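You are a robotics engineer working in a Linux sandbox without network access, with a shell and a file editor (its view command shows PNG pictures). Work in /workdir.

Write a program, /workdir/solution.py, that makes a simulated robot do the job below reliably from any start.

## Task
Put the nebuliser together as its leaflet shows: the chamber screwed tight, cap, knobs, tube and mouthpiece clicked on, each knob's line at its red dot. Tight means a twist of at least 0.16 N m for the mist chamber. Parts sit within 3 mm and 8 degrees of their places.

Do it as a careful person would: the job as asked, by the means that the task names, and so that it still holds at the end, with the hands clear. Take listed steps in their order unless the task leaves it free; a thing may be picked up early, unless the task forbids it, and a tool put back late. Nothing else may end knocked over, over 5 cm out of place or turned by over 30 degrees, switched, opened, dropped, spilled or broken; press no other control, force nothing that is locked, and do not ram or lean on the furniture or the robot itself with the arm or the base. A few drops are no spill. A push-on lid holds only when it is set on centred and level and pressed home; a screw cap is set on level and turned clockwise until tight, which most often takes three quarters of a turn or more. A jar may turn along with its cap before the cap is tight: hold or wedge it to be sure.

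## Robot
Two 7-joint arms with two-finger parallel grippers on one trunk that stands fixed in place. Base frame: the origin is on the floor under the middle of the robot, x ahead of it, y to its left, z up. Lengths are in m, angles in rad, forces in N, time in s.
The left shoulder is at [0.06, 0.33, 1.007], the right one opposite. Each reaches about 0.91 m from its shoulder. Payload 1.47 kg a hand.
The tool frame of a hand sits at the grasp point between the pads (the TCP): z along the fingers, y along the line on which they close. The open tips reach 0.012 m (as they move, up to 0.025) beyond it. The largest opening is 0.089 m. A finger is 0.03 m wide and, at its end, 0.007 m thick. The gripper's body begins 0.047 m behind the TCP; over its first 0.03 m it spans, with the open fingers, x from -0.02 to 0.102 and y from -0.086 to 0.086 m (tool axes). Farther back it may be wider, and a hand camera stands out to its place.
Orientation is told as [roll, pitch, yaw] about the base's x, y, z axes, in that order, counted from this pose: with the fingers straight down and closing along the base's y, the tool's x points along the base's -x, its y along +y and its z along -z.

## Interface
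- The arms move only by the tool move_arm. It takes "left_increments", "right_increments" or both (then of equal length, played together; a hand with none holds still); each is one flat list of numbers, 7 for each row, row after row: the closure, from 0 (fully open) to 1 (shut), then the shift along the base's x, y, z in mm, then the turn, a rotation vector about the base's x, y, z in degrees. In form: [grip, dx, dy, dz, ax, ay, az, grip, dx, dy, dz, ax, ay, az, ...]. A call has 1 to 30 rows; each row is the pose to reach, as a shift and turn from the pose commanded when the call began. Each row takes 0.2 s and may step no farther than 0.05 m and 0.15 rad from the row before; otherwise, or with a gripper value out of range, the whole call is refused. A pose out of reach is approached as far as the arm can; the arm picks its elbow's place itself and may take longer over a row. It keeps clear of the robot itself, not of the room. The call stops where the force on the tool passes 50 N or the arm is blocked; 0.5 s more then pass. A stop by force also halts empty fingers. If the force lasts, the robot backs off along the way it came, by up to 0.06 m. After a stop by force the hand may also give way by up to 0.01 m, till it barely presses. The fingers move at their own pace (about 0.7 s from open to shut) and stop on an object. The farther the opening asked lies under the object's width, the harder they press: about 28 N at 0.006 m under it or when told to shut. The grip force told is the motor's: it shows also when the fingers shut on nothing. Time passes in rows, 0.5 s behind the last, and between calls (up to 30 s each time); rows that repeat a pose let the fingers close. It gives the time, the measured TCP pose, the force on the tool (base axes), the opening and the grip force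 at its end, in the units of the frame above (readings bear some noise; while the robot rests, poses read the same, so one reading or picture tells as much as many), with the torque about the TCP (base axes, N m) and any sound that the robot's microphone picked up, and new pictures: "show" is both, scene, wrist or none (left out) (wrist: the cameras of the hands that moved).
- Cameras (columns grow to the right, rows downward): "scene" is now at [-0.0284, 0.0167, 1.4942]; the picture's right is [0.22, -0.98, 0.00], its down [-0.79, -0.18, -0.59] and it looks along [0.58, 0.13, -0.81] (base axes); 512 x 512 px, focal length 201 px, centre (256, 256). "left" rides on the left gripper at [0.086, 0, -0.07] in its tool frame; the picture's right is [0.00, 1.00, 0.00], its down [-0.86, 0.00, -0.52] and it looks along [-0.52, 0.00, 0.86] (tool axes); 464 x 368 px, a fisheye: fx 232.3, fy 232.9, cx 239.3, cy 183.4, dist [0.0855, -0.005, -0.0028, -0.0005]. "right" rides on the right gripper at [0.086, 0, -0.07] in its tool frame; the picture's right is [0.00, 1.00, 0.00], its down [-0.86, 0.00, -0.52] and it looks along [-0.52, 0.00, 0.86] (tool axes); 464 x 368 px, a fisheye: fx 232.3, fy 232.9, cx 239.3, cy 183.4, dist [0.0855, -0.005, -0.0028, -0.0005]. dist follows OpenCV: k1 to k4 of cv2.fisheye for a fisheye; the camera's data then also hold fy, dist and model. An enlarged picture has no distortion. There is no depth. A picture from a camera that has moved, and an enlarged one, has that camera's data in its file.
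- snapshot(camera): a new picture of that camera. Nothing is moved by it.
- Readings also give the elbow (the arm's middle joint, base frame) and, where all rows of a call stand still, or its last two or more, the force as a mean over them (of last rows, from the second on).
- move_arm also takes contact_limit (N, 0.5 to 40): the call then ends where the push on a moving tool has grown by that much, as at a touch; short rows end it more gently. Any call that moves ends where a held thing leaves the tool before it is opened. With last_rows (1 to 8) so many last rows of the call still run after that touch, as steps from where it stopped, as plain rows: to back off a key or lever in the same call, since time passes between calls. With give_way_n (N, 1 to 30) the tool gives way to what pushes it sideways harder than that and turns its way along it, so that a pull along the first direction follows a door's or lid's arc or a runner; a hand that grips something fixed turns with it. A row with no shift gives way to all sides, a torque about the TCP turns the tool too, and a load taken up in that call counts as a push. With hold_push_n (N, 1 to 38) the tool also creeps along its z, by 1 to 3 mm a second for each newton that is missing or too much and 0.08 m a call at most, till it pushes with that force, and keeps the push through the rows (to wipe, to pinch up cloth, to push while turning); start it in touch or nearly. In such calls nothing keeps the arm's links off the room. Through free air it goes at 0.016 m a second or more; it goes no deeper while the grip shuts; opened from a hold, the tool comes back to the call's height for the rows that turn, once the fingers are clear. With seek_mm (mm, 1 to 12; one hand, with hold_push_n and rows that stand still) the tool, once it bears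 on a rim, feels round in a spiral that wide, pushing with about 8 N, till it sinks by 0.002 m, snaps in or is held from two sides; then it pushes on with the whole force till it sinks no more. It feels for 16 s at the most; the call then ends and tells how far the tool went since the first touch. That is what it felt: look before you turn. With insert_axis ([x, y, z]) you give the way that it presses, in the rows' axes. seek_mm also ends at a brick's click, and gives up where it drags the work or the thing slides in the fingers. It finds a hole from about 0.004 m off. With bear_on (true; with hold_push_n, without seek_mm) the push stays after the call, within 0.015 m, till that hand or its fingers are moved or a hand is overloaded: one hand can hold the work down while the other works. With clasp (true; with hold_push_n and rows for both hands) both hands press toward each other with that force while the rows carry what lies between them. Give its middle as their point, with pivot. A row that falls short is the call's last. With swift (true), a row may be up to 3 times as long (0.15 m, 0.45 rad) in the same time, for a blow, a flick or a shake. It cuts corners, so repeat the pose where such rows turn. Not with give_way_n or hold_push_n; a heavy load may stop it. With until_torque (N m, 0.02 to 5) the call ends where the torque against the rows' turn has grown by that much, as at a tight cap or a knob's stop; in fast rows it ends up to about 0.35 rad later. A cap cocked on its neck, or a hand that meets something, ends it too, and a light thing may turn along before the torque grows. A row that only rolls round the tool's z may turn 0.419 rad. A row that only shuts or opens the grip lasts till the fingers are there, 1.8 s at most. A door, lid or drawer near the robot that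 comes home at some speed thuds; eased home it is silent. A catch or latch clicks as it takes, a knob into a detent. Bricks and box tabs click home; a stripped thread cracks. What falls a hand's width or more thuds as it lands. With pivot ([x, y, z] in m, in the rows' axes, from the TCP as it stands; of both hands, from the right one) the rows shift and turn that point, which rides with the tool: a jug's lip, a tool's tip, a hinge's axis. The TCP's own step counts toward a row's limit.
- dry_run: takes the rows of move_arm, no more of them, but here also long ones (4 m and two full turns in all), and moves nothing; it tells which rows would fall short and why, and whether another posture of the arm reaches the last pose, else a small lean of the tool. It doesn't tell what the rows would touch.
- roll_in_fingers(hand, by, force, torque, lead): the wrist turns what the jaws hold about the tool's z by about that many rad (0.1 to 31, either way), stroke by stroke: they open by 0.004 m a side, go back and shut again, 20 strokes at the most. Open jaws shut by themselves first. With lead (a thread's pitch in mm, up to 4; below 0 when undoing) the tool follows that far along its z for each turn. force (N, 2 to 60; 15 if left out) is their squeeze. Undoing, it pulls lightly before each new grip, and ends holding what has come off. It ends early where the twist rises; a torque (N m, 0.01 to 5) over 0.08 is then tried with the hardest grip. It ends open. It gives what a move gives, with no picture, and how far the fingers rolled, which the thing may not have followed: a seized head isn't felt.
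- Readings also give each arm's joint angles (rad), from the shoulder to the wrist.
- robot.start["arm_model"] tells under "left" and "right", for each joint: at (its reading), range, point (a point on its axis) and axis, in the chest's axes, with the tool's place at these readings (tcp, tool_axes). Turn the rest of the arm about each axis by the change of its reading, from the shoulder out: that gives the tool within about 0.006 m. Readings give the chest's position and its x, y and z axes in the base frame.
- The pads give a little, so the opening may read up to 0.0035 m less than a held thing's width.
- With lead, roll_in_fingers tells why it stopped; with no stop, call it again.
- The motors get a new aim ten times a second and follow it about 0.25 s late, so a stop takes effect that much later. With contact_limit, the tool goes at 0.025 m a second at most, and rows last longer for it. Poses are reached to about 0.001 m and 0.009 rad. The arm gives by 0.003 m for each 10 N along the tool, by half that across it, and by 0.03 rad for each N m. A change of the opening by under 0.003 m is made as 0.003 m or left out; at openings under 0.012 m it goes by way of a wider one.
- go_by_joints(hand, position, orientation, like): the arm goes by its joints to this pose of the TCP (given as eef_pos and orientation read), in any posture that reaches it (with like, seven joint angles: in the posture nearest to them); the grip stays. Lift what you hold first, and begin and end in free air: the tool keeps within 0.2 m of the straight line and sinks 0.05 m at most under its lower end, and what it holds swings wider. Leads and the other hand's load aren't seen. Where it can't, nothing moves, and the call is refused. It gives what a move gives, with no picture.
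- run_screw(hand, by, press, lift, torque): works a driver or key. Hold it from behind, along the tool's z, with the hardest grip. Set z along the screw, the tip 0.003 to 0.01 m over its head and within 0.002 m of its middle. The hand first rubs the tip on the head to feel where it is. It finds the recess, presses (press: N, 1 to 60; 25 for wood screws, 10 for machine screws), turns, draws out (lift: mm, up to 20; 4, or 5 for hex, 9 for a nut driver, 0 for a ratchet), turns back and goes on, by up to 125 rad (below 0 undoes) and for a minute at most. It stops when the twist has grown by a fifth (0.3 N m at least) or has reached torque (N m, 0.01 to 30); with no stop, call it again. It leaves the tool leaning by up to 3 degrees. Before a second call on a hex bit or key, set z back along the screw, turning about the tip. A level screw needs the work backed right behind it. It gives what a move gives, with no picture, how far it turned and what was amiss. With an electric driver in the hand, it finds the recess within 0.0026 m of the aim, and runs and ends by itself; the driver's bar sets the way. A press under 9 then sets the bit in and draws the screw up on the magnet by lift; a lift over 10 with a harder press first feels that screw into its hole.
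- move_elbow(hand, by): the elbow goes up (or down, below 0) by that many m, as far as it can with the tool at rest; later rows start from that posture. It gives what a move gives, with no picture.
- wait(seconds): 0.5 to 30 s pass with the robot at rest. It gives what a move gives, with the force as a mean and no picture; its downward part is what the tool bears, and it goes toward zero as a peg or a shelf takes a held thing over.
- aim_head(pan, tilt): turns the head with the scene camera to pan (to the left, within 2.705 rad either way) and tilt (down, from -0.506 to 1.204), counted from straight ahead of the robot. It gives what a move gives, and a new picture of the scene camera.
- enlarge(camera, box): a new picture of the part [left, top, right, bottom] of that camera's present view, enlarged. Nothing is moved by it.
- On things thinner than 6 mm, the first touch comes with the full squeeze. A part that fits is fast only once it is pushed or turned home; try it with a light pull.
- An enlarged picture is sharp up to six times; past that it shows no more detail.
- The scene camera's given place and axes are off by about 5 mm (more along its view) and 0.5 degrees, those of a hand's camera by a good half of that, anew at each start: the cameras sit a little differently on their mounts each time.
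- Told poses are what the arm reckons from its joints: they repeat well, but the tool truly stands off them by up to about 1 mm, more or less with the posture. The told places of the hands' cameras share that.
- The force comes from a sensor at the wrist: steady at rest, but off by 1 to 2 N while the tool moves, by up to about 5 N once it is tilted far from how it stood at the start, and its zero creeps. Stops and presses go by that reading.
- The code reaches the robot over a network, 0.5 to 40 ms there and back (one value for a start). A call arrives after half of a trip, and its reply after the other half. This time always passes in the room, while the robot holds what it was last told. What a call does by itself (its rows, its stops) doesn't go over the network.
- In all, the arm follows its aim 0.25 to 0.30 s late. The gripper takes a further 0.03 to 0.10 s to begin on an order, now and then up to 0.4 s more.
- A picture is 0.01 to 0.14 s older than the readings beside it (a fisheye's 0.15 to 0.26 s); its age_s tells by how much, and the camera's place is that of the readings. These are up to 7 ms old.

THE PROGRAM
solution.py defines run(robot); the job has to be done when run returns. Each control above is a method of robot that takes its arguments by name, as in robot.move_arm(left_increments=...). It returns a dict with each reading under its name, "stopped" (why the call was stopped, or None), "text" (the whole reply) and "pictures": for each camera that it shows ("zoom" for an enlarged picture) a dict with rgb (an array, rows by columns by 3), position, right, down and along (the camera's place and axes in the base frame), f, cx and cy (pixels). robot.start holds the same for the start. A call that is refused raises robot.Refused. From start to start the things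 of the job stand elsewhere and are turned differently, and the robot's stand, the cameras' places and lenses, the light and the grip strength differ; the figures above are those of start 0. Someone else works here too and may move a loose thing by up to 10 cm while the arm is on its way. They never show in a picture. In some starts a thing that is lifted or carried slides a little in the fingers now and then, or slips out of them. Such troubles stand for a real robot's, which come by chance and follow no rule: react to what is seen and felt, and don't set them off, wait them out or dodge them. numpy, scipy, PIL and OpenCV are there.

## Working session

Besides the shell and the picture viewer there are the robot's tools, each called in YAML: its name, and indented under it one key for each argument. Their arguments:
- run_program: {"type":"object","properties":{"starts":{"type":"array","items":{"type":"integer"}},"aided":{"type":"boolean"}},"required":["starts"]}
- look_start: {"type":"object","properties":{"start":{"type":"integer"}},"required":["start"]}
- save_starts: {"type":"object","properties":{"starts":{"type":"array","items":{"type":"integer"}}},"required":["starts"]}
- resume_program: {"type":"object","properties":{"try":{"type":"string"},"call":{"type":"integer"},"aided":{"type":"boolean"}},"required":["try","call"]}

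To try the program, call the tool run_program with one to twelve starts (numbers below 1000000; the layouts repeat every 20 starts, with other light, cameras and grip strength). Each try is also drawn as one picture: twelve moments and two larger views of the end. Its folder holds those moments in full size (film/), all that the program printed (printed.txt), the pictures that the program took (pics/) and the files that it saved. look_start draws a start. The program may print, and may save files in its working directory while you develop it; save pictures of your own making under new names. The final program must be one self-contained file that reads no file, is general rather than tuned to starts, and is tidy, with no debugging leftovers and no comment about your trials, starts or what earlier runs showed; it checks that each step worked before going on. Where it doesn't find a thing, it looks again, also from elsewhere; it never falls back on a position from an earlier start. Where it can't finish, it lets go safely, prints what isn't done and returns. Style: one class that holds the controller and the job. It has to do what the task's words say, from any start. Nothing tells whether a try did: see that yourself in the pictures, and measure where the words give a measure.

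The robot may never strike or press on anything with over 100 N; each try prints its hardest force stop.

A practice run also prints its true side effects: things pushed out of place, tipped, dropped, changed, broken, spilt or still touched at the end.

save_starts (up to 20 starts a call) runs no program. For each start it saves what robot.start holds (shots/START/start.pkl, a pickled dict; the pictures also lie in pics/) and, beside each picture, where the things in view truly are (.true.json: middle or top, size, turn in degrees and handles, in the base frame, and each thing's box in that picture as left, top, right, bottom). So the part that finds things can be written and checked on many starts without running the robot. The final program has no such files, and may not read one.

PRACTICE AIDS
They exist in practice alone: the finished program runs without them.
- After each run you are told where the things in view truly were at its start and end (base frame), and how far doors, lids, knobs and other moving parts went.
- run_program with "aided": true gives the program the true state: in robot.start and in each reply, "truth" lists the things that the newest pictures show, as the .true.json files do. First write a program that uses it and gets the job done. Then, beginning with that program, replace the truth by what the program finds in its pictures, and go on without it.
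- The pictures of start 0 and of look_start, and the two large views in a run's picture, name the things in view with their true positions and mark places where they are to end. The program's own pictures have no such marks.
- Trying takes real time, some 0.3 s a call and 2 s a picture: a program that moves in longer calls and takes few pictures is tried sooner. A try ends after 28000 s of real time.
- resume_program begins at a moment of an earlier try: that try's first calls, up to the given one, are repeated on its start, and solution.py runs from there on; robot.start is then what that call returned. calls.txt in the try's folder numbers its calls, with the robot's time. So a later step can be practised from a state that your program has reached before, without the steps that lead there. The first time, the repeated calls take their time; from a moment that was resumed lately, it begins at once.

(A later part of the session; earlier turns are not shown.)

View /tmp/m.png

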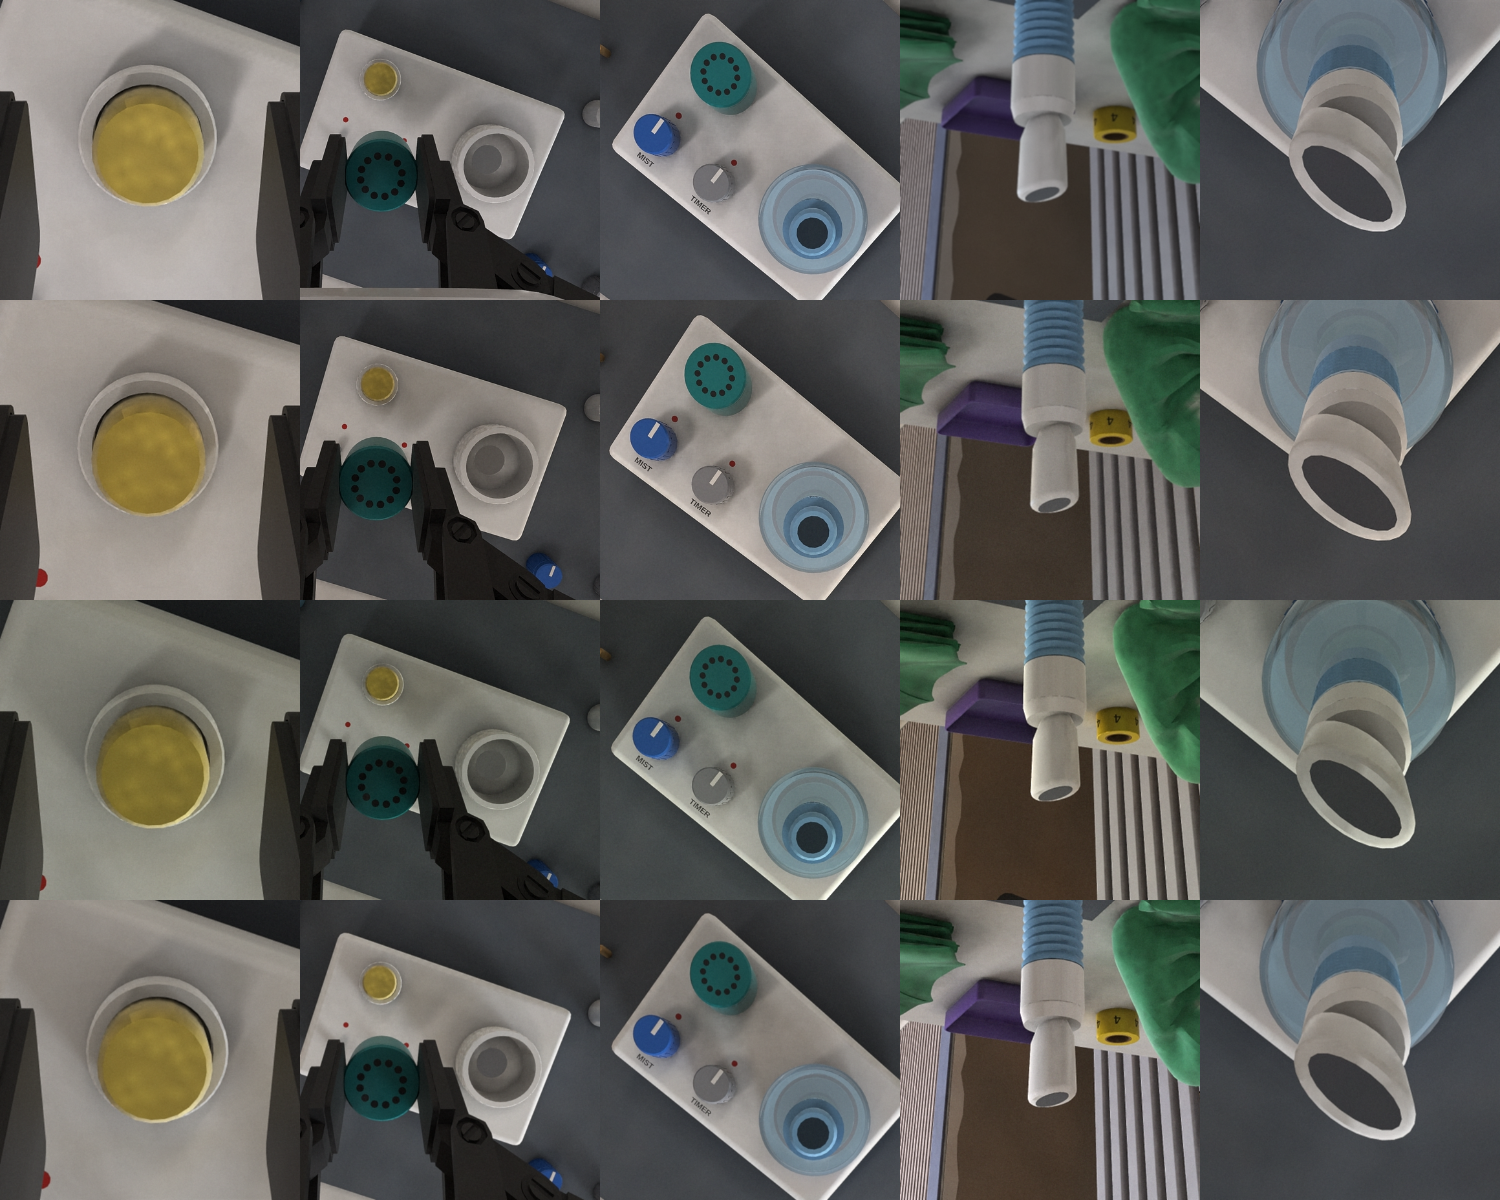

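run_program:
  starts: [110,111,112,113,114,115,116,117,118,119]

```text
start 110: the program ran to its end; ended at 842 s after 478 calls; force stops 0; side effects: none; picture: runs/029_start110/film.png
truly, at the start (base frame, m): nebuliser base middle [0.698, 0.036, 0.785], turned -88.0 degrees; cup holder ring middle [0.598, 0.183, 0.758], turned -88.0 degrees; medicine cup middle [0.595, 0.268, 0.766], turned -88.0 degrees; green baffle middle [0.683, 0.186, 0.773], turned -88.0 degrees; air filter middle [0.693, -0.114, 0.761], turned -88.0 degrees; mist chamber middle [0.7, 0.272, 0.791], turned -88.0 degrees; ribbed tube middle [0.768, 0.194, 0.782], turned -88.0 degrees; mouthpiece middle [0.773, -0.111, 0.775], turned -88.0 degrees; filter cap middle [0.695, -0.184, 0.763], turned -88.0 degrees; mist knob middle [0.613, -0.116, 0.759], turned -88.0 degrees; timer knob middle [0.615, -0.186, 0.759], turned -88.0 degrees
truly, at the end (base frame, m): nebuliser base middle [0.697, 0.036, 0.785], turned -89.0 degrees; cup holder ring middle [0.698, -0.009, 0.821], turned -89.0 degrees; medicine cup middle [0.698, -0.009, 0.822], turned -89.0 degrees; green baffle middle [0.698, -0.009, 0.832], turned -88.0 degrees; air filter middle [0.724, 0.086, 0.813], turned -88.0 degrees; mist chamber middle [0.698, -0.009, 0.843], turned -89.0 degrees; ribbed tube middle [0.698, -0.009, 0.898], turned -88.0 degrees; mouthpiece middle [0.698, -0.009, 0.939], turned -89.0 degrees; filter cap middle [0.724, 0.087, 0.816], turned -90.0 degrees; mist knob middle [0.67, 0.1, 0.812], turned -89.0 degrees; timer knob middle [0.671, 0.054, 0.812], turned -88.0 degrees; folded green t-shirt middle [0.661, -0.425, 0.771], turned -89.0 degrees; gauze pack middle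 [0.64, 0.415, 0.748], turned -94.0 degrees; folded green t-shirt middle [0.66, -0.434, 0.75], turned -91.0 degrees; plaster pack middle [0.565, 0.42, 0.748], turned -87.0 degrees; ointment pack middle [0.715, 0.42, 0.748], turned -88.0 degrees
The nebuliser is put together.

start 111: the program ran to its end; ended at 899 s after 526 calls; force stops 0; side effects: none; picture: runs/029_start111/film.png
truly, at the start (base frame, m): nebuliser base middle [0.7, 0.044, 0.785], turned -87.0 degrees; cup holder ring middle [0.598, 0.19, 0.758], turned -87.0 degrees; medicine cup middle [0.594, 0.275, 0.766], turned -87.0 degrees; green baffle middle [0.683, 0.194, 0.773], turned -87.0 degrees; air filter middle [0.697, -0.106, 0.761], turned -87.0 degrees; mist chamber middle [0.699, 0.28, 0.791], turned -87.0 degrees; ribbed tube middle [0.768, 0.203, 0.782], turned -87.0 degrees; mouthpiece middle [0.777, -0.102, 0.775], turned -87.0 degrees; filter cap middle [0.7, -0.176, 0.763], turned -87.0 degrees; mist knob middle [0.617, -0.109, 0.759], turned -87.0 degrees; timer knob middle [0.62, -0.179, 0.759], turned -87.0 degrees; folded green t-shirt middle [0.661, -0.425, 0.771], turned -89.0 degrees; nebuliser parts board middle [0.69, 0.044, 0.751], turned -87.0 degrees; folded green t-shirt middle [0.66, -0.434, 0.75], turned -91.0 degrees
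truly, at the end (base frame, m): nebuliser base middle [0.698, 0.044, 0.785], turned -89.0 degrees; cup holder ring middle [0.699, -0.002, 0.821], turned -89.0 degrees; medicine cup middle [0.699, -0.001, 0.822], turned -92.0 degrees; green baffle middle [0.699, -0.001, 0.832], turned -88.0 degrees; air filter middle [0.725, 0.094, 0.813], turned -89.0 degrees; mist chamber middle [0.699, -0.001, 0.843], turned -89.0 degrees; ribbed tube middle [0.699, -0.001, 0.898], turned -87.0 degrees; mouthpiece middle [0.699, -0.001, 0.939], turned -88.0 degrees; filter cap middle [0.725, 0.094, 0.816], turned -89.0 degrees; mist knob middle [0.67, 0.107, 0.812], turned -88.0 degrees; timer knob middle [0.671, 0.061, 0.812], turned -88.0 degrees; folded green t-shirt middle [0.661, -0.425, 0.771], turned -89.0 degrees; gauze pack middle [0.64, 0.415, 0.748], turned -94.0 degrees; folded green t-shirt middle [0.66, -0.434, 0.75], turned -91.0 degrees; plaster pack middle [0.565, 0.42, 0.748], turned -87.0 degrees; ointment pack middle [0.715, 0.42, 0.748], turned -88.0 degrees
The nebuliser is put together.

start 112: the program ran to its end; ended at 831 s after 464 calls; force stops 0; side effects: none; picture: runs/029_start112/film.png
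truly, at the start (base frame, m): nebuliser base middle [0.683, 0.027, 0.785], turned -88.0 degrees; cup holder ring middle [0.582, 0.173, 0.758], turned -88.0 degrees; medicine cup middle [0.578, 0.257, 0.766], turned -88.0 degrees; green baffle middle [0.667, 0.176, 0.773], turned -88.0 degrees; air filter middle [0.679, -0.124, 0.761], turned -88.0 degrees; mist chamber middle [0.683, 0.262, 0.791], turned -88.0 degrees; ribbed tube middle [0.751, 0.185, 0.782], turned -88.0 degrees; mouthpiece middle [0.759, -0.12, 0.775], turned -88.0 degrees; filter cap middle [0.682, -0.194, 0.763], turned -88.0 degrees; mist knob middle [0.599, -0.127, 0.759], turned -88.0 degrees; timer knob middle [0.602, -0.197, 0.759], turned -88.0 degrees; plaster pack middle [0.565, 0.42, 0.748], turned -87.0 degrees; nebuliser parts board middle [0.673, 0.026, 0.751], turned -88.0 degrees; gauze pack middle [0.64, 0.415, 0.748], turned -94.0 degrees
truly, at the end (base frame, m): nebuliser base middle [0.683, 0.026, 0.785], turned -88.0 degrees; cup holder ring middle [0.686, -0.018, 0.821], turned -88.0 degrees; medicine cup middle [0.686, -0.019, 0.822], turned -88.0 degrees; green baffle middle [0.686, -0.019, 0.832], turned -87.0 degrees; air filter middle [0.709, 0.076, 0.813], turned -88.0 degrees; mist chamber middle [0.685, -0.019, 0.843], turned -88.0 degrees; ribbed tube middle [0.685, -0.019, 0.898], turned -86.0 degrees; mouthpiece middle [0.685, -0.019, 0.939], turned -87.0 degrees; filter cap middle [0.709, 0.077, 0.816], turned -89.0 degrees; mist knob middle [0.655, 0.089, 0.812], turned -87.0 degrees; timer knob middle [0.656, 0.043, 0.812], turned -87.0 degrees; folded green t-shirt middle [0.661, -0.425, 0.771], turned -89.0 degrees; gauze pack middle [0.64, 0.415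, 0.748], turned -94.0 degrees; folded green t-shirt middle [0.66, -0.433, 0.75], turned -91.0 degrees; plaster pack middle [0.565, 0.42, 0.748], turned -87.0 degrees; ointment pack middle [0.715, 0.42, 0.748], turned -88.0 degrees
The nebuliser is put together.

start 113: the program ran to its end; ended at 851 s after 488 calls; force stops 0; side effects: none; picture: runs/029_start113/film.png
truly, at the start (base frame, m): nebuliser base middle [0.692, 0.014, 0.785], turned -88.0 degrees; cup holder ring middle [0.591, 0.161, 0.758], turned -88.0 degrees; medicine cup middle [0.588, 0.245, 0.766], turned -88.0 degrees; green baffle middle [0.676, 0.164, 0.773], turned -88.0 degrees; air filter middle [0.688, -0.136, 0.761], turned -88.0 degrees; mist chamber middle [0.693, 0.25, 0.791], turned -88.0 degrees; ribbed tube middle [0.761, 0.172, 0.782], turned -88.0 degrees; mouthpiece middle [0.768, -0.133, 0.775], turned -88.0 degrees; filter cap middle [0.691, -0.206, 0.763], turned -88.0 degrees; mist knob middle [0.608, -0.139, 0.759], turned -88.0 degrees; timer knob middle [0.611, -0.209, 0.759], turned -88.0 degrees; nebuliser parts board middle [0.682, 0.014, 0.751], turned -88.0 degrees; plaster pack middle [0.565, 0.42, 0.748], turned -87.0 degrees; folded green t-shirt middle [0.661, -0.425, 0.771], turned -89.0 degrees; folded green t-shirt middle [0.66, -0.434, 0.75], turned -91.0 degrees; gauze pack middle [0.64, 0.415, 0.748], turned -94.0 degrees
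truly, at the end (base frame, m): nebuliser base middle [0.691, 0.014, 0.785], turned -88.0 degrees; cup holder ring middle [0.692, -0.032, 0.821], turned -88.0 degrees; medicine cup middle [0.692, -0.033, 0.822], turned -89.0 degrees; green baffle middle [0.692, -0.033, 0.832], turned -87.0 degrees; air filter middle [0.718, 0.065, 0.813], turned -88.0 degrees; mist chamber middle [0.693, -0.031, 0.843], turned -88.0 degrees; ribbed tube middle [0.693, -0.031, 0.898], turned -88.0 degrees; mouthpiece middle [0.693, -0.031, 0.939], turned -89.0 degrees; filter cap middle [0.718, 0.065, 0.816], turned -86.0 degrees; mist knob middle [0.663, 0.077, 0.812], turned -87.0 degrees; timer knob middle [0.665, 0.031, 0.812], turned -88.0 degrees; folded green t-shirt middle [0.661, -0.425, 0.771], turned -89.0 degrees; gauze pack middle [0.64, 0.415, 0.748], turned -94.0 degrees; folded green t-shirt middle [0.66, -0.434, 0.75], turned -91.0 degrees; plaster pack middle [0.565, 0.42, 0.748], turned -87.0 degrees; ointment pack middle [0.715, 0.42, 0.748], turned -88.0 degrees
The nebuliser is put together.

start 114: the program ran to its end; ended at 836 s after 484 calls; force stops 0; side effects: none; picture: runs/029_start114/film.png
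truly, at the start (base frame, m): nebuliser base middle [0.684, 0.016, 0.785], turned -90.0 degrees; cup holder ring middle [0.588, 0.165, 0.758], turned -90.0 degrees; medicine cup middle [0.588, 0.25, 0.766], turned -90.0 degrees; green baffle middle [0.673, 0.166, 0.773], turned -90.0 degrees; air filter middle [0.675, -0.134, 0.761], turned -90.0 degrees; mist chamber middle [0.693, 0.251, 0.791], turned -90.0 degrees; ribbed tube middle [0.758, 0.171, 0.782], turned -90.0 degrees; mouthpiece middle [0.755, -0.134, 0.775], turned -90.0 degrees; filter cap middle [0.675, -0.204, 0.763], turned -90.0 degrees; mist knob middle [0.595, -0.135, 0.759], turned -90.0 degrees; timer knob middle [0.595, -0.205, 0.759], turned -90.0 degrees; folded green t-shirt middle [0.661, -0.425, 0.771], turned -89.0 degrees; plaster pack middle [0.565, 0.42, 0.748], turned -87.0 degrees; folded green t-shirt middle [0.66, -0.434, 0.75], turned -91.0 degrees; nebuliser parts board middle [0.674, 0.016, 0.751], turned -90.0 degrees
truly, at the end (base frame, m): nebuliser base middle [0.683, 0.016, 0.785], turned -90.0 degrees; cup holder ring middle [0.683, -0.03, 0.821], turned -91.0 degrees; medicine cup middle [0.683, -0.03, 0.822], turned -91.0 degrees; green baffle middle [0.683, -0.03, 0.832], turned -89.0 degrees; air filter middle [0.712, 0.065, 0.813], turned -90.0 degrees; mist chamber middle [0.683, -0.029, 0.843], turned -90.0 degrees; ribbed tube middle [0.683, -0.029, 0.898], turned -90.0 degrees; mouthpiece middle [0.683, -0.029, 0.939], turned -90.0 degrees; filter cap middle [0.711, 0.065, 0.816], turned -90.0 degrees; mist knob middle [0.658, 0.08, 0.812], turned -89.0 degrees; timer knob middle [0.657, 0.034, 0.812], turned -90.0 degrees; folded green t-shirt middle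 [0.661, -0.425, 0.771], turned -89.0 degrees; gauze pack middle [0.64, 0.415, 0.748], turned -94.0 degrees; folded green t-shirt middle [0.66, -0.434, 0.75], turned -91.0 degrees; plaster pack middle [0.565, 0.42, 0.748], turned -87.0 degrees; ointment pack middle [0.715, 0.42, 0.748], turned -88.0 degrees
The nebuliser is put together.

start 115: the program ran to its end; ended at 839 s after 484 calls; force stops 0; side effects: none; picture: runs/029_start115/film.png
truly, at the start (base frame, m): nebuliser base middle [0.686, 0.023, 0.785], turned -88.0 degrees; cup holder ring middle [0.587, 0.17, 0.758], turned -88.0 degrees; medicine cup middle [0.584, 0.255, 0.766], turned -88.0 degrees; green baffle middle [0.672, 0.172, 0.773], turned -88.0 degrees; air filter middle [0.68, -0.128, 0.761], turned -88.0 degrees; mist chamber middle [0.689, 0.258, 0.791], turned -88.0 degrees; ribbed tube middle [0.756, 0.18, 0.782], turned -88.0 degrees; mouthpiece middle [0.76, -0.125, 0.775], turned -88.0 degrees; filter cap middle [0.682, -0.197, 0.763], turned -88.0 degrees; mist knob middle [0.6, -0.13, 0.759], turned -88.0 degrees; timer knob middle [0.603, -0.2, 0.759], turned -88.0 degrees; plaster pack middle [0.565, 0.42, 0.748], turned -87.0 degrees; gauze pack middle [0.64, 0.415, 0.748], turned -94.0 degrees; folded green t-shirt middle [0.661, -0.425, 0.771], turned -89.0 degrees
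truly, at the end (base frame, m): nebuliser base middle [0.686, 0.023, 0.785], turned -89.0 degrees; cup holder ring middle [0.687, -0.022, 0.821], turned -89.0 degrees; medicine cup middle [0.687, -0.023, 0.822], turned -89.0 degrees; green baffle middle [0.687, -0.022, 0.832], turned -88.0 degrees; mist chamber middle [0.687, -0.022, 0.843], turned -89.0 degrees; ribbed tube middle [0.687, -0.022, 0.898], turned -88.0 degrees; mouthpiece middle [0.687, -0.022, 0.939], turned -89.0 degrees; filter cap middle [0.712, 0.073, 0.816], turned -88.0 degrees; mist knob middle [0.658, 0.086, 0.812], turned -88.0 degrees; timer knob middle [0.659, 0.04, 0.812], turned -87.0 degrees; folded green t-shirt middle [0.661, -0.425, 0.771], turned -89.0 degrees; gauze pack middle [0.64, 0.415, 0.748], turned -94.0 degrees; folded green t-shirt middle [0.66, -0.434, 0.75], turned -91.0 degrees; plaster pack middle [0.565, 0.42, 0.748], turned -87.0 degrees; ointment pack middle [0.715, 0.42, 0.748], turned -88.0 degrees; wipe pack middle [0.79, 0.415, 0.748], turned -92.0 degrees
The nebuliser is put together.

start 116: the program ran to its end; ended at 927 s after 520 calls; force stops 0; side effects: none; picture: runs/029_start116/film.png
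truly, at the start (base frame, m): nebuliser base middle [0.678, 0.025, 0.785], turned -92.0 degrees; cup holder ring middle [0.589, 0.178, 0.758], turned -92.0 degrees; medicine cup middle [0.592, 0.263, 0.766], turned -92.0 degrees; green baffle middle [0.674, 0.175, 0.773], turned -92.0 degrees; air filter middle [0.663, -0.125, 0.761], turned -92.0 degrees; mist chamber middle [0.696, 0.259, 0.791], turned -92.0 degrees; ribbed tube middle [0.759, 0.177, 0.782], turned -92.0 degrees; mouthpiece middle [0.743, -0.128, 0.775], turned -92.0 degrees; filter cap middle [0.661, -0.195, 0.763], turned -92.0 degrees; mist knob middle [0.583, -0.122, 0.759], turned -92.0 degrees; timer knob middle [0.581, -0.192, 0.759], turned -92.0 degrees; plaster pack middle [0.565, 0.42, 0.748], turned -87.0 degrees; gauze pack middle [0.64, 0.415, 0.748], turned -94.0 degrees; folded green t-shirt middle [0.661, -0.425, 0.771], turned -89.0 degrees; nebuliser parts board middle [0.668, 0.025, 0.751], turned -92.0 degrees
truly, at the end (base frame, m): nebuliser base middle [0.678, 0.024, 0.785], turned -92.0 degrees; cup holder ring middle [0.677, -0.02, 0.821], turned -93.0 degrees; medicine cup middle [0.678, -0.021, 0.822], turned -92.0 degrees; green baffle middle [0.678, -0.021, 0.832], turned -92.0 degrees; air filter middle [0.709, 0.073, 0.813], turned -94.0 degrees; mist chamber middle [0.677, -0.021, 0.843], turned -92.0 degrees; ribbed tube middle [0.677, -0.021, 0.898], turned -92.0 degrees; mouthpiece middle [0.677, -0.021, 0.94], turned -93.0 degrees; filter cap middle [0.708, 0.073, 0.816], turned -92.0 degrees; mist knob middle [0.655, 0.089, 0.812], turned -92.0 degrees; timer knob middle [0.653, 0.043, 0.812], turned -92.0 degrees; folded green t-shirt middle [0.661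, -0.425, 0.771], turned -89.0 degrees; gauze pack middle [0.64, 0.415, 0.748], turned -94.0 degrees; folded green t-shirt middle [0.66, -0.434, 0.75], turned -91.0 degrees; plaster pack middle [0.565, 0.42, 0.748], turned -87.0 degrees; ointment pack middle [0.715, 0.42, 0.748], turned -88.0 degrees
Trouble: the air filter does not come up.
The nebuliser is put together.

start 117: the program ran to its end; ended at 855 s after 498 calls; force stops 0; side effects: none; picture: runs/029_start117/film.png
truly, at the start (base frame, m): nebuliser base middle [0.689, 0.037, 0.785], turned -90.0 degrees; cup holder ring middle [0.595, 0.188, 0.758], turned -90.0 degrees; medicine cup middle [0.595, 0.273, 0.766], turned -90.0 degrees; green baffle middle [0.68, 0.187, 0.773], turned -90.0 degrees; air filter middle [0.679, -0.113, 0.761], turned -90.0 degrees; mist chamber middle [0.7, 0.272, 0.791], turned -90.0 degrees; ribbed tube middle [0.765, 0.192, 0.782], turned -90.0 degrees; mouthpiece middle [0.759, -0.113, 0.775], turned -90.0 degrees; filter cap middle [0.679, -0.183, 0.763], turned -90.0 degrees; mist knob middle [0.599, -0.112, 0.759], turned -90.0 degrees; timer knob middle [0.599, -0.182, 0.759], turned -90.0 degrees
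truly, at the end (base frame, m): nebuliser base middle [0.689, 0.038, 0.785], turned -91.0 degrees; cup holder ring middle [0.688, -0.007, 0.821], turned -91.0 degrees; medicine cup middle [0.688, -0.008, 0.822], turned -91.0 degrees; green baffle middle [0.688, -0.008, 0.832], turned -91.0 degrees; mist chamber middle [0.689, -0.007, 0.843], turned -91.0 degrees; ribbed tube middle [0.689, -0.007, 0.898], turned -90.0 degrees; mouthpiece middle [0.689, -0.007, 0.939], turned -90.0 degrees; filter cap middle [0.718, 0.087, 0.816], turned -91.0 degrees; mist knob middle [0.665, 0.102, 0.812], turned -92.0 degrees; timer knob middle [0.664, 0.056, 0.812], turned -91.0 degrees; folded green t-shirt middle [0.661, -0.425, 0.771], turned -89.0 degrees; gauze pack middle [0.64, 0.415, 0.748], turned -94.0 degrees; folded green t-shirt middle [0.66, -0.434, 0.75], turned -91.0 degrees; plaster pack middle [0.565, 0.42, 0.748], turned -87.0 degrees; ointment pack middle [0.715, 0.42, 0.748], turned -88.0 degrees; wipe pack middle [0.79, 0.415, 0.748], turned -92.0 degrees
The nebuliser is put together.

start 118: the program ran to its end; ended at 942 s after 501 calls; force stops 0; side effects: none; picture: runs/029_start118/film.png
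truly, at the start (base frame, m): nebuliser base middle [0.68, 0.015, 0.785], turned -88.0 degrees; cup holder ring middle [0.581, 0.162, 0.758], turned -88.0 degrees; medicine cup middle [0.579, 0.247, 0.766], turned -88.0 degrees; green baffle middle [0.666, 0.164, 0.773], turned -88.0 degrees; air filter middle [0.675, -0.135, 0.761], turned -88.0 degrees; mist chamber middle [0.684, 0.25, 0.791], turned -88.0 degrees; ribbed tube middle [0.751, 0.172, 0.782], turned -88.0 degrees; mouthpiece middle [0.754, -0.133, 0.775], turned -88.0 degrees; filter cap middle [0.676, -0.205, 0.763], turned -88.0 degrees; mist knob middle [0.595, -0.138, 0.759], turned -88.0 degrees; timer knob middle [0.596, -0.208, 0.759], turned -88.0 degrees; plaster pack middle [0.565, 0.42, 0.748], turned -87.0 degrees; gauze pack middle [0.64, 0.415, 0.748], turned -94.0 degrees; nebuliser parts board middle [0.67, 0.014, 0.751], turned -88.0 degrees; folded green t-shirt middle [0.661, -0.425, 0.771], turned -89.0 degrees; ointment pack middle [0.715, 0.42, 0.748], turned -88.0 degrees
truly, at the end (base frame, m): nebuliser base middle [0.68, 0.014, 0.785], turned -89.0 degrees; cup holder ring middle [0.681, -0.031, 0.821], turned -89.0 degrees; medicine cup middle [0.682, -0.032, 0.822], turned -89.0 degrees; green baffle middle [0.682, -0.032, 0.832], turned -87.0 degrees; mist chamber middle [0.68, -0.031, 0.843], turned -89.0 degrees; ribbed tube middle [0.68, -0.031, 0.898], turned -88.0 degrees; mouthpiece middle [0.68, -0.031, 0.939], turned -90.0 degrees; filter cap middle [0.707, 0.065, 0.816], turned -89.0 degrees; mist knob middle [0.652, 0.078, 0.812], turned -89.0 degrees; timer knob middle [0.653, 0.032, 0.812], turned -89.0 degrees; folded green t-shirt middle [0.661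, -0.425, 0.771], turned -89.0 degrees; gauze pack middle [0.64, 0.415, 0.748], turned -94.0 degrees; folded green t-shirt middle [0.66, -0.434, 0.75], turned -91.0 degrees; plaster pack middle [0.565, 0.42, 0.748], turned -87.0 degrees; ointment pack middle [0.715, 0.42, 0.748], turned -88.0 degrees; wipe pack middle [0.79, 0.415, 0.748], turned -92.0 degrees
Trouble: the green baffle does not sit right.
The nebuliser is put together.

start 119: the program ran to its end; ended at 1212 s after 617 calls; force stops 0; side effects: none; picture: runs/029_start119/film.png
truly, at the start (base frame, m): nebuliser base middle [0.683, 0.039, 0.785], turned -89.0 degrees; cup holder ring middle [0.586, 0.188, 0.758], turned -89.0 degrees; medicine cup middle [0.585, 0.273, 0.766], turned -89.0 degrees; green baffle middle [0.671, 0.189, 0.773], turned -89.0 degrees; air filter middle [0.676, -0.111, 0.761], turned -89.0 degrees; mist chamber middle [0.69, 0.274, 0.791], turned -89.0 degrees; ribbed tube middle [0.756, 0.195, 0.782], turned -89.0 degrees; mouthpiece middle [0.756, -0.11, 0.775], turned -89.0 degrees; filter cap middle [0.677, -0.181, 0.763], turned -89.0 degrees; mist knob middle [0.596, -0.112, 0.759], turned -89.0 degrees; timer knob middle [0.597, -0.182, 0.759], turned -89.0 degrees; nebuliser parts board middle [0.673, 0.039, 0.751], turned -89.0 degrees; plaster pack middle [0.565, 0.42, 0.748], turned -87.0 degrees; gauze pack middle [0.64, 0.415, 0.748], turned -94.0 degrees
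truly, at the end (base frame, m): nebuliser base middle [0.682, 0.038, 0.785], turned -90.0 degrees; cup holder ring middle [0.682, -0.007, 0.821], turned -90.0 degrees; medicine cup middle [0.682, -0.007, 0.822], turned -90.0 degrees; green baffle middle [0.683, -0.006, 0.832], turned -89.0 degrees; air filter middle [0.711, 0.088, 0.813], turned -90.0 degrees; mist chamber middle [0.682, -0.007, 0.843], turned -90.0 degrees; ribbed tube middle [0.682, -0.007, 0.898], turned -88.0 degrees; mouthpiece middle [0.682, -0.007, 0.939], turned -90.0 degrees; filter cap middle [0.71, 0.088, 0.816], turned 17.0 degrees; mist knob middle [0.656, 0.102, 0.812], turned -90.0 degrees; timer knob middle [0.656, 0.056, 0.812], turned -89.0 degrees; folded green t-shirt middle [0.661, -0.425, 0.771], turned -89.0 degrees; gauze pack middle [0.64, 0.415, 0.748], turned -94.0 degrees; folded green t-shirt middle [0.66, -0.434, 0.75], turned -91.0 degrees; plaster pack middle [0.565, 0.42, 0.748], turned -87.0 degrees; ointment pack middle [0.715, 0.42, 0.748], turned -88.0 degrees
Trouble: the filter cap slipped out of the fingers.
The nebuliser is put together.
```

```bash
cd /workdir; sed -n 33,75p runs/029_start116/calls.txt | tr '\n' ';' | cut -c1-1500; cat > mont2.py <<'E'
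import sys,glob,cv2,numpy as np
d=sys.argv[1]; a,b=int(sys.argv[2]),int(sys.argv[3])
z=sorted(glob.glob('runs/%s/pics/*_zoom.png'%d),key=lambda f:int(f.split('/')[-1].split('_')[0]))[a:b]
ims=[cv2.putText(cv2.resize(cv2.imread(f),(280,280)),f.split('/')[-1][:4],(5,20),0,.6,(0,255,255),2) for f in z]
ims+=[ims[0]*0]*(-len(ims)%5)
cv2.imwrite('/tmp/m.png',np.vstack([np.hstack(ims[i:i+5]) for i in range(0,len(ims),5)]))
E
python3 mont2.py 029_start116 11 31
```

```text
33 117.5 s enlarge;34 126.8 s move_arm;35 130.6 s move_arm;36 130.6 s enlarge;37 131.6 s move_arm;38 133.2 s move_arm;39 135.0 s move_arm;40 136.6 s move_arm;41 136.6 s enlarge;42 137.4 s move_arm;43 138.7 s move_arm;44 140.3 s move_arm;45 141.5 s move_arm;46 143.0 s move_arm;47 143.9 s move_arm;48 147.9 s move_arm;49 149.3 s go_by_joints;50 155.3 s move_arm;51 156.7 s go_by_joints;52 160.5 s move_arm;53 160.5 s enlarge;54 164.0 s move_arm;55 164.0 s enlarge;56 167.0 s move_arm;57 167.0 s enlarge;58 170.2 s move_arm;59 170.2 s enlarge;60 173.3 s move_arm;61 173.4 s enlarge;62 197.2 s move_arm;63 198.8 s go_by_joints;64 199.6 s go_by_joints;65 203.4 s move_arm;66 203.4 s enlarge;67 210.1 s move_arm;68 213.7 s move_arm;69 213.7 s enlarge;70 214.7 s move_arm;71 216.3 s move_arm;72 217.8 s move_arm;73 217.8 s enlarge;74 219.5 s move_arm;75 223.9 s move_arm;
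```

View /tmp/m.png

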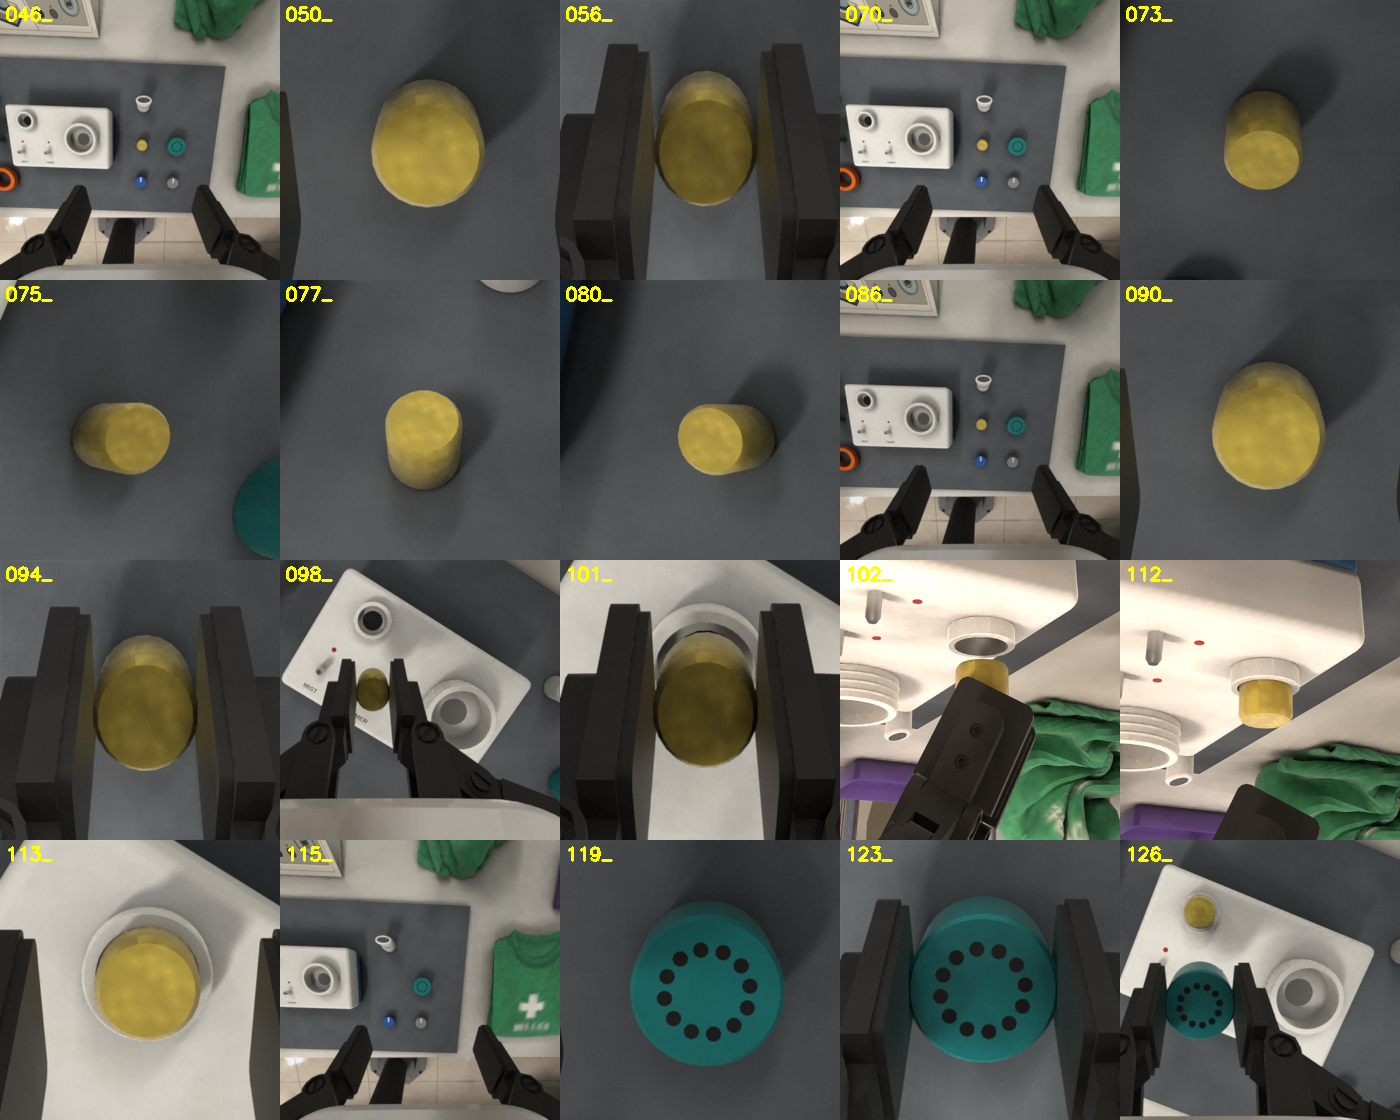

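```bash
cd /workdir && cmp solution.py final_028.py && cat > solution.py <<'E'
def run(robot):
    g = 1 - 19 / 89
    rows = [v for k in range(1, 6) for v in (g, 0, 0, 4.0 * k, 0, 0, 0)]
    r = robot.move_arm(right_increments=rows, contact_limit=7)
    print(r['stopped'], r['right_eef_pos'], r['right_force'], r['right_grip_width'], r['right_finger_force'], r['t'])
E
```

```text
(no output)
```

resume_program:
  try: "029_start116"
  call: 41

```text
start 116: the program ran to its end; ended at 137 s after 1 calls; force stops 0; side effects: neb filter is still touched; picture: runs/030_start116/film.png
truly, at the start (base frame, m): nebuliser base middle [0.678, 0.025, 0.785], turned -92.0 degrees; cup holder ring middle [0.589, 0.178, 0.758], turned -92.0 degrees; medicine cup middle [0.592, 0.263, 0.766], turned -92.0 degrees; green baffle middle [0.674, 0.175, 0.773], turned -92.0 degrees; air filter middle [0.663, -0.125, 0.761], turned -92.0 degrees; mist chamber middle [0.696, 0.259, 0.791], turned -92.0 degrees; ribbed tube middle [0.759, 0.177, 0.782], turned -92.0 degrees; mouthpiece middle [0.743, -0.128, 0.775], turned -92.0 degrees; filter cap middle [0.661, -0.195, 0.763], turned -92.0 degrees; mist knob middle [0.583, -0.122, 0.759], turned -92.0 degrees; timer knob middle [0.581, -0.192, 0.759], turned -92.0 degrees; plaster pack middle [0.565, 0.42, 0.748], turned -87.0 degrees; gauze pack middle [0.64, 0.415, 0.748], turned -94.0 degrees; folded green t-shirt middle [0.661, -0.425, 0.771], turned -89.0 degrees; nebuliser parts board middle [0.668, 0.025, 0.751], turned -92.0 degrees
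truly, at the end (base frame, m): nebuliser base middle [0.678, 0.025, 0.785], turned -92.0 degrees; cup holder ring middle [0.589, 0.178, 0.758], turned -92.0 degrees; medicine cup middle [0.592, 0.263, 0.766], turned -92.0 degrees; green baffle middle [0.674, 0.175, 0.773], turned -92.0 degrees; air filter middle [0.664, -0.124, 0.763], turned -93.0 degrees; mist chamber middle [0.696, 0.259, 0.791], turned -92.0 degrees; ribbed tube middle [0.759, 0.177, 0.782], turned -92.0 degrees; mouthpiece middle [0.743, -0.128, 0.775], turned -92.0 degrees; filter cap middle [0.661, -0.195, 0.763], turned -92.0 degrees; mist knob middle [0.583, -0.122, 0.759], turned -92.0 degrees; timer knob middle [0.581, -0.192, 0.759], turned -92.0 degrees; nebuliser parts board middle [0.668, 0.025, 0.751], turned -92.0 degrees; gauze pack middle [0.64, 0.415, 0.748], turned -94.0 degrees; plaster pack middle [0.565, 0.42, 0.748], turned -87.0 degrees; ointment pack middle [0.715, 0.42, 0.748], turned -88.0 degrees; wipe pack middle [0.79, 0.415, 0.748], turned -92.0 degrees
stopped in row 3 (right hand): the held thing left the tool; the commanded pose is now the measured one [0.6607, -0.1263, 0.7981] [0.0, 0.1, -1.5] 0.0197 1.2 137.4
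```

```bash
cd /workdir && cp final_028.py solution.py && grep -h "lift/play" runs/02[4-7]_*/log.txt | grep stopped | cut -c1-220; grep -h "lift/play" runs/02[4-7]_*/log.txt | wc -l
```

```text
911 t2218 lift/play r [690.26  -1.23 860.82] yaw 29.9 sl 159.8 L [-1.8  -0.7  -0.1  -0.12] w 60.0 25 stopped in row 3 (right hand): the force on the tool changed by as much as was asked; the commanded pose now lies on th
936 t2293 lift/play r [689.26  -1.63 861.52] yaw 29.9 sl 160.4 L [-1.5  -2.   -0.1  -0.07] w 60.0 25 stopped in row 4 (right hand): the force on the tool changed by as much as was asked; the commanded pose now lies on th
961 t2368 lift/play r [688.06  -2.03 861.22] yaw 29.5 sl 159.9 L [-1.5  -2.    0.5  -0.13] w 60.0 25 stopped in row 3 (right hand): the force on the tool changed by as much as was asked; the commanded pose now lies on th
993 t2485 lift/play r [687.16  -2.03 861.82] yaw 29.8 sl 160.3 L [-2.9  -3.9   0.9  -0.05] w 60.0 25 stopped in row 4 (right hand): the force on the tool changed by as much as was asked; the commanded pose now lies on th
1024 t2637 lift/play r [685.66  -3.23 861.62] yaw 29.7 sl 160.1 L [-1.9  -3.3   0.1   0.06] w 60.0 26 stopped in row 3 (right hand): the force on the tool changed by as much as was asked; the commanded pose now lies on t
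1051 t2746 lift/play r [685.06  -3.13 862.32] yaw 30.0 sl 160.4 L [-2.   -2.1   0.1  -0.11] w 60.0 26 stopped in row 3 (right hand): the force on the tool changed by as much as was asked; the commanded pose now lies on t
285
```

```bash
cd /workdir && cmp solution.py runs/029_start116/solution.py && echo same && python3 mont2.py 029_start118 63 78
```

```text
same
```

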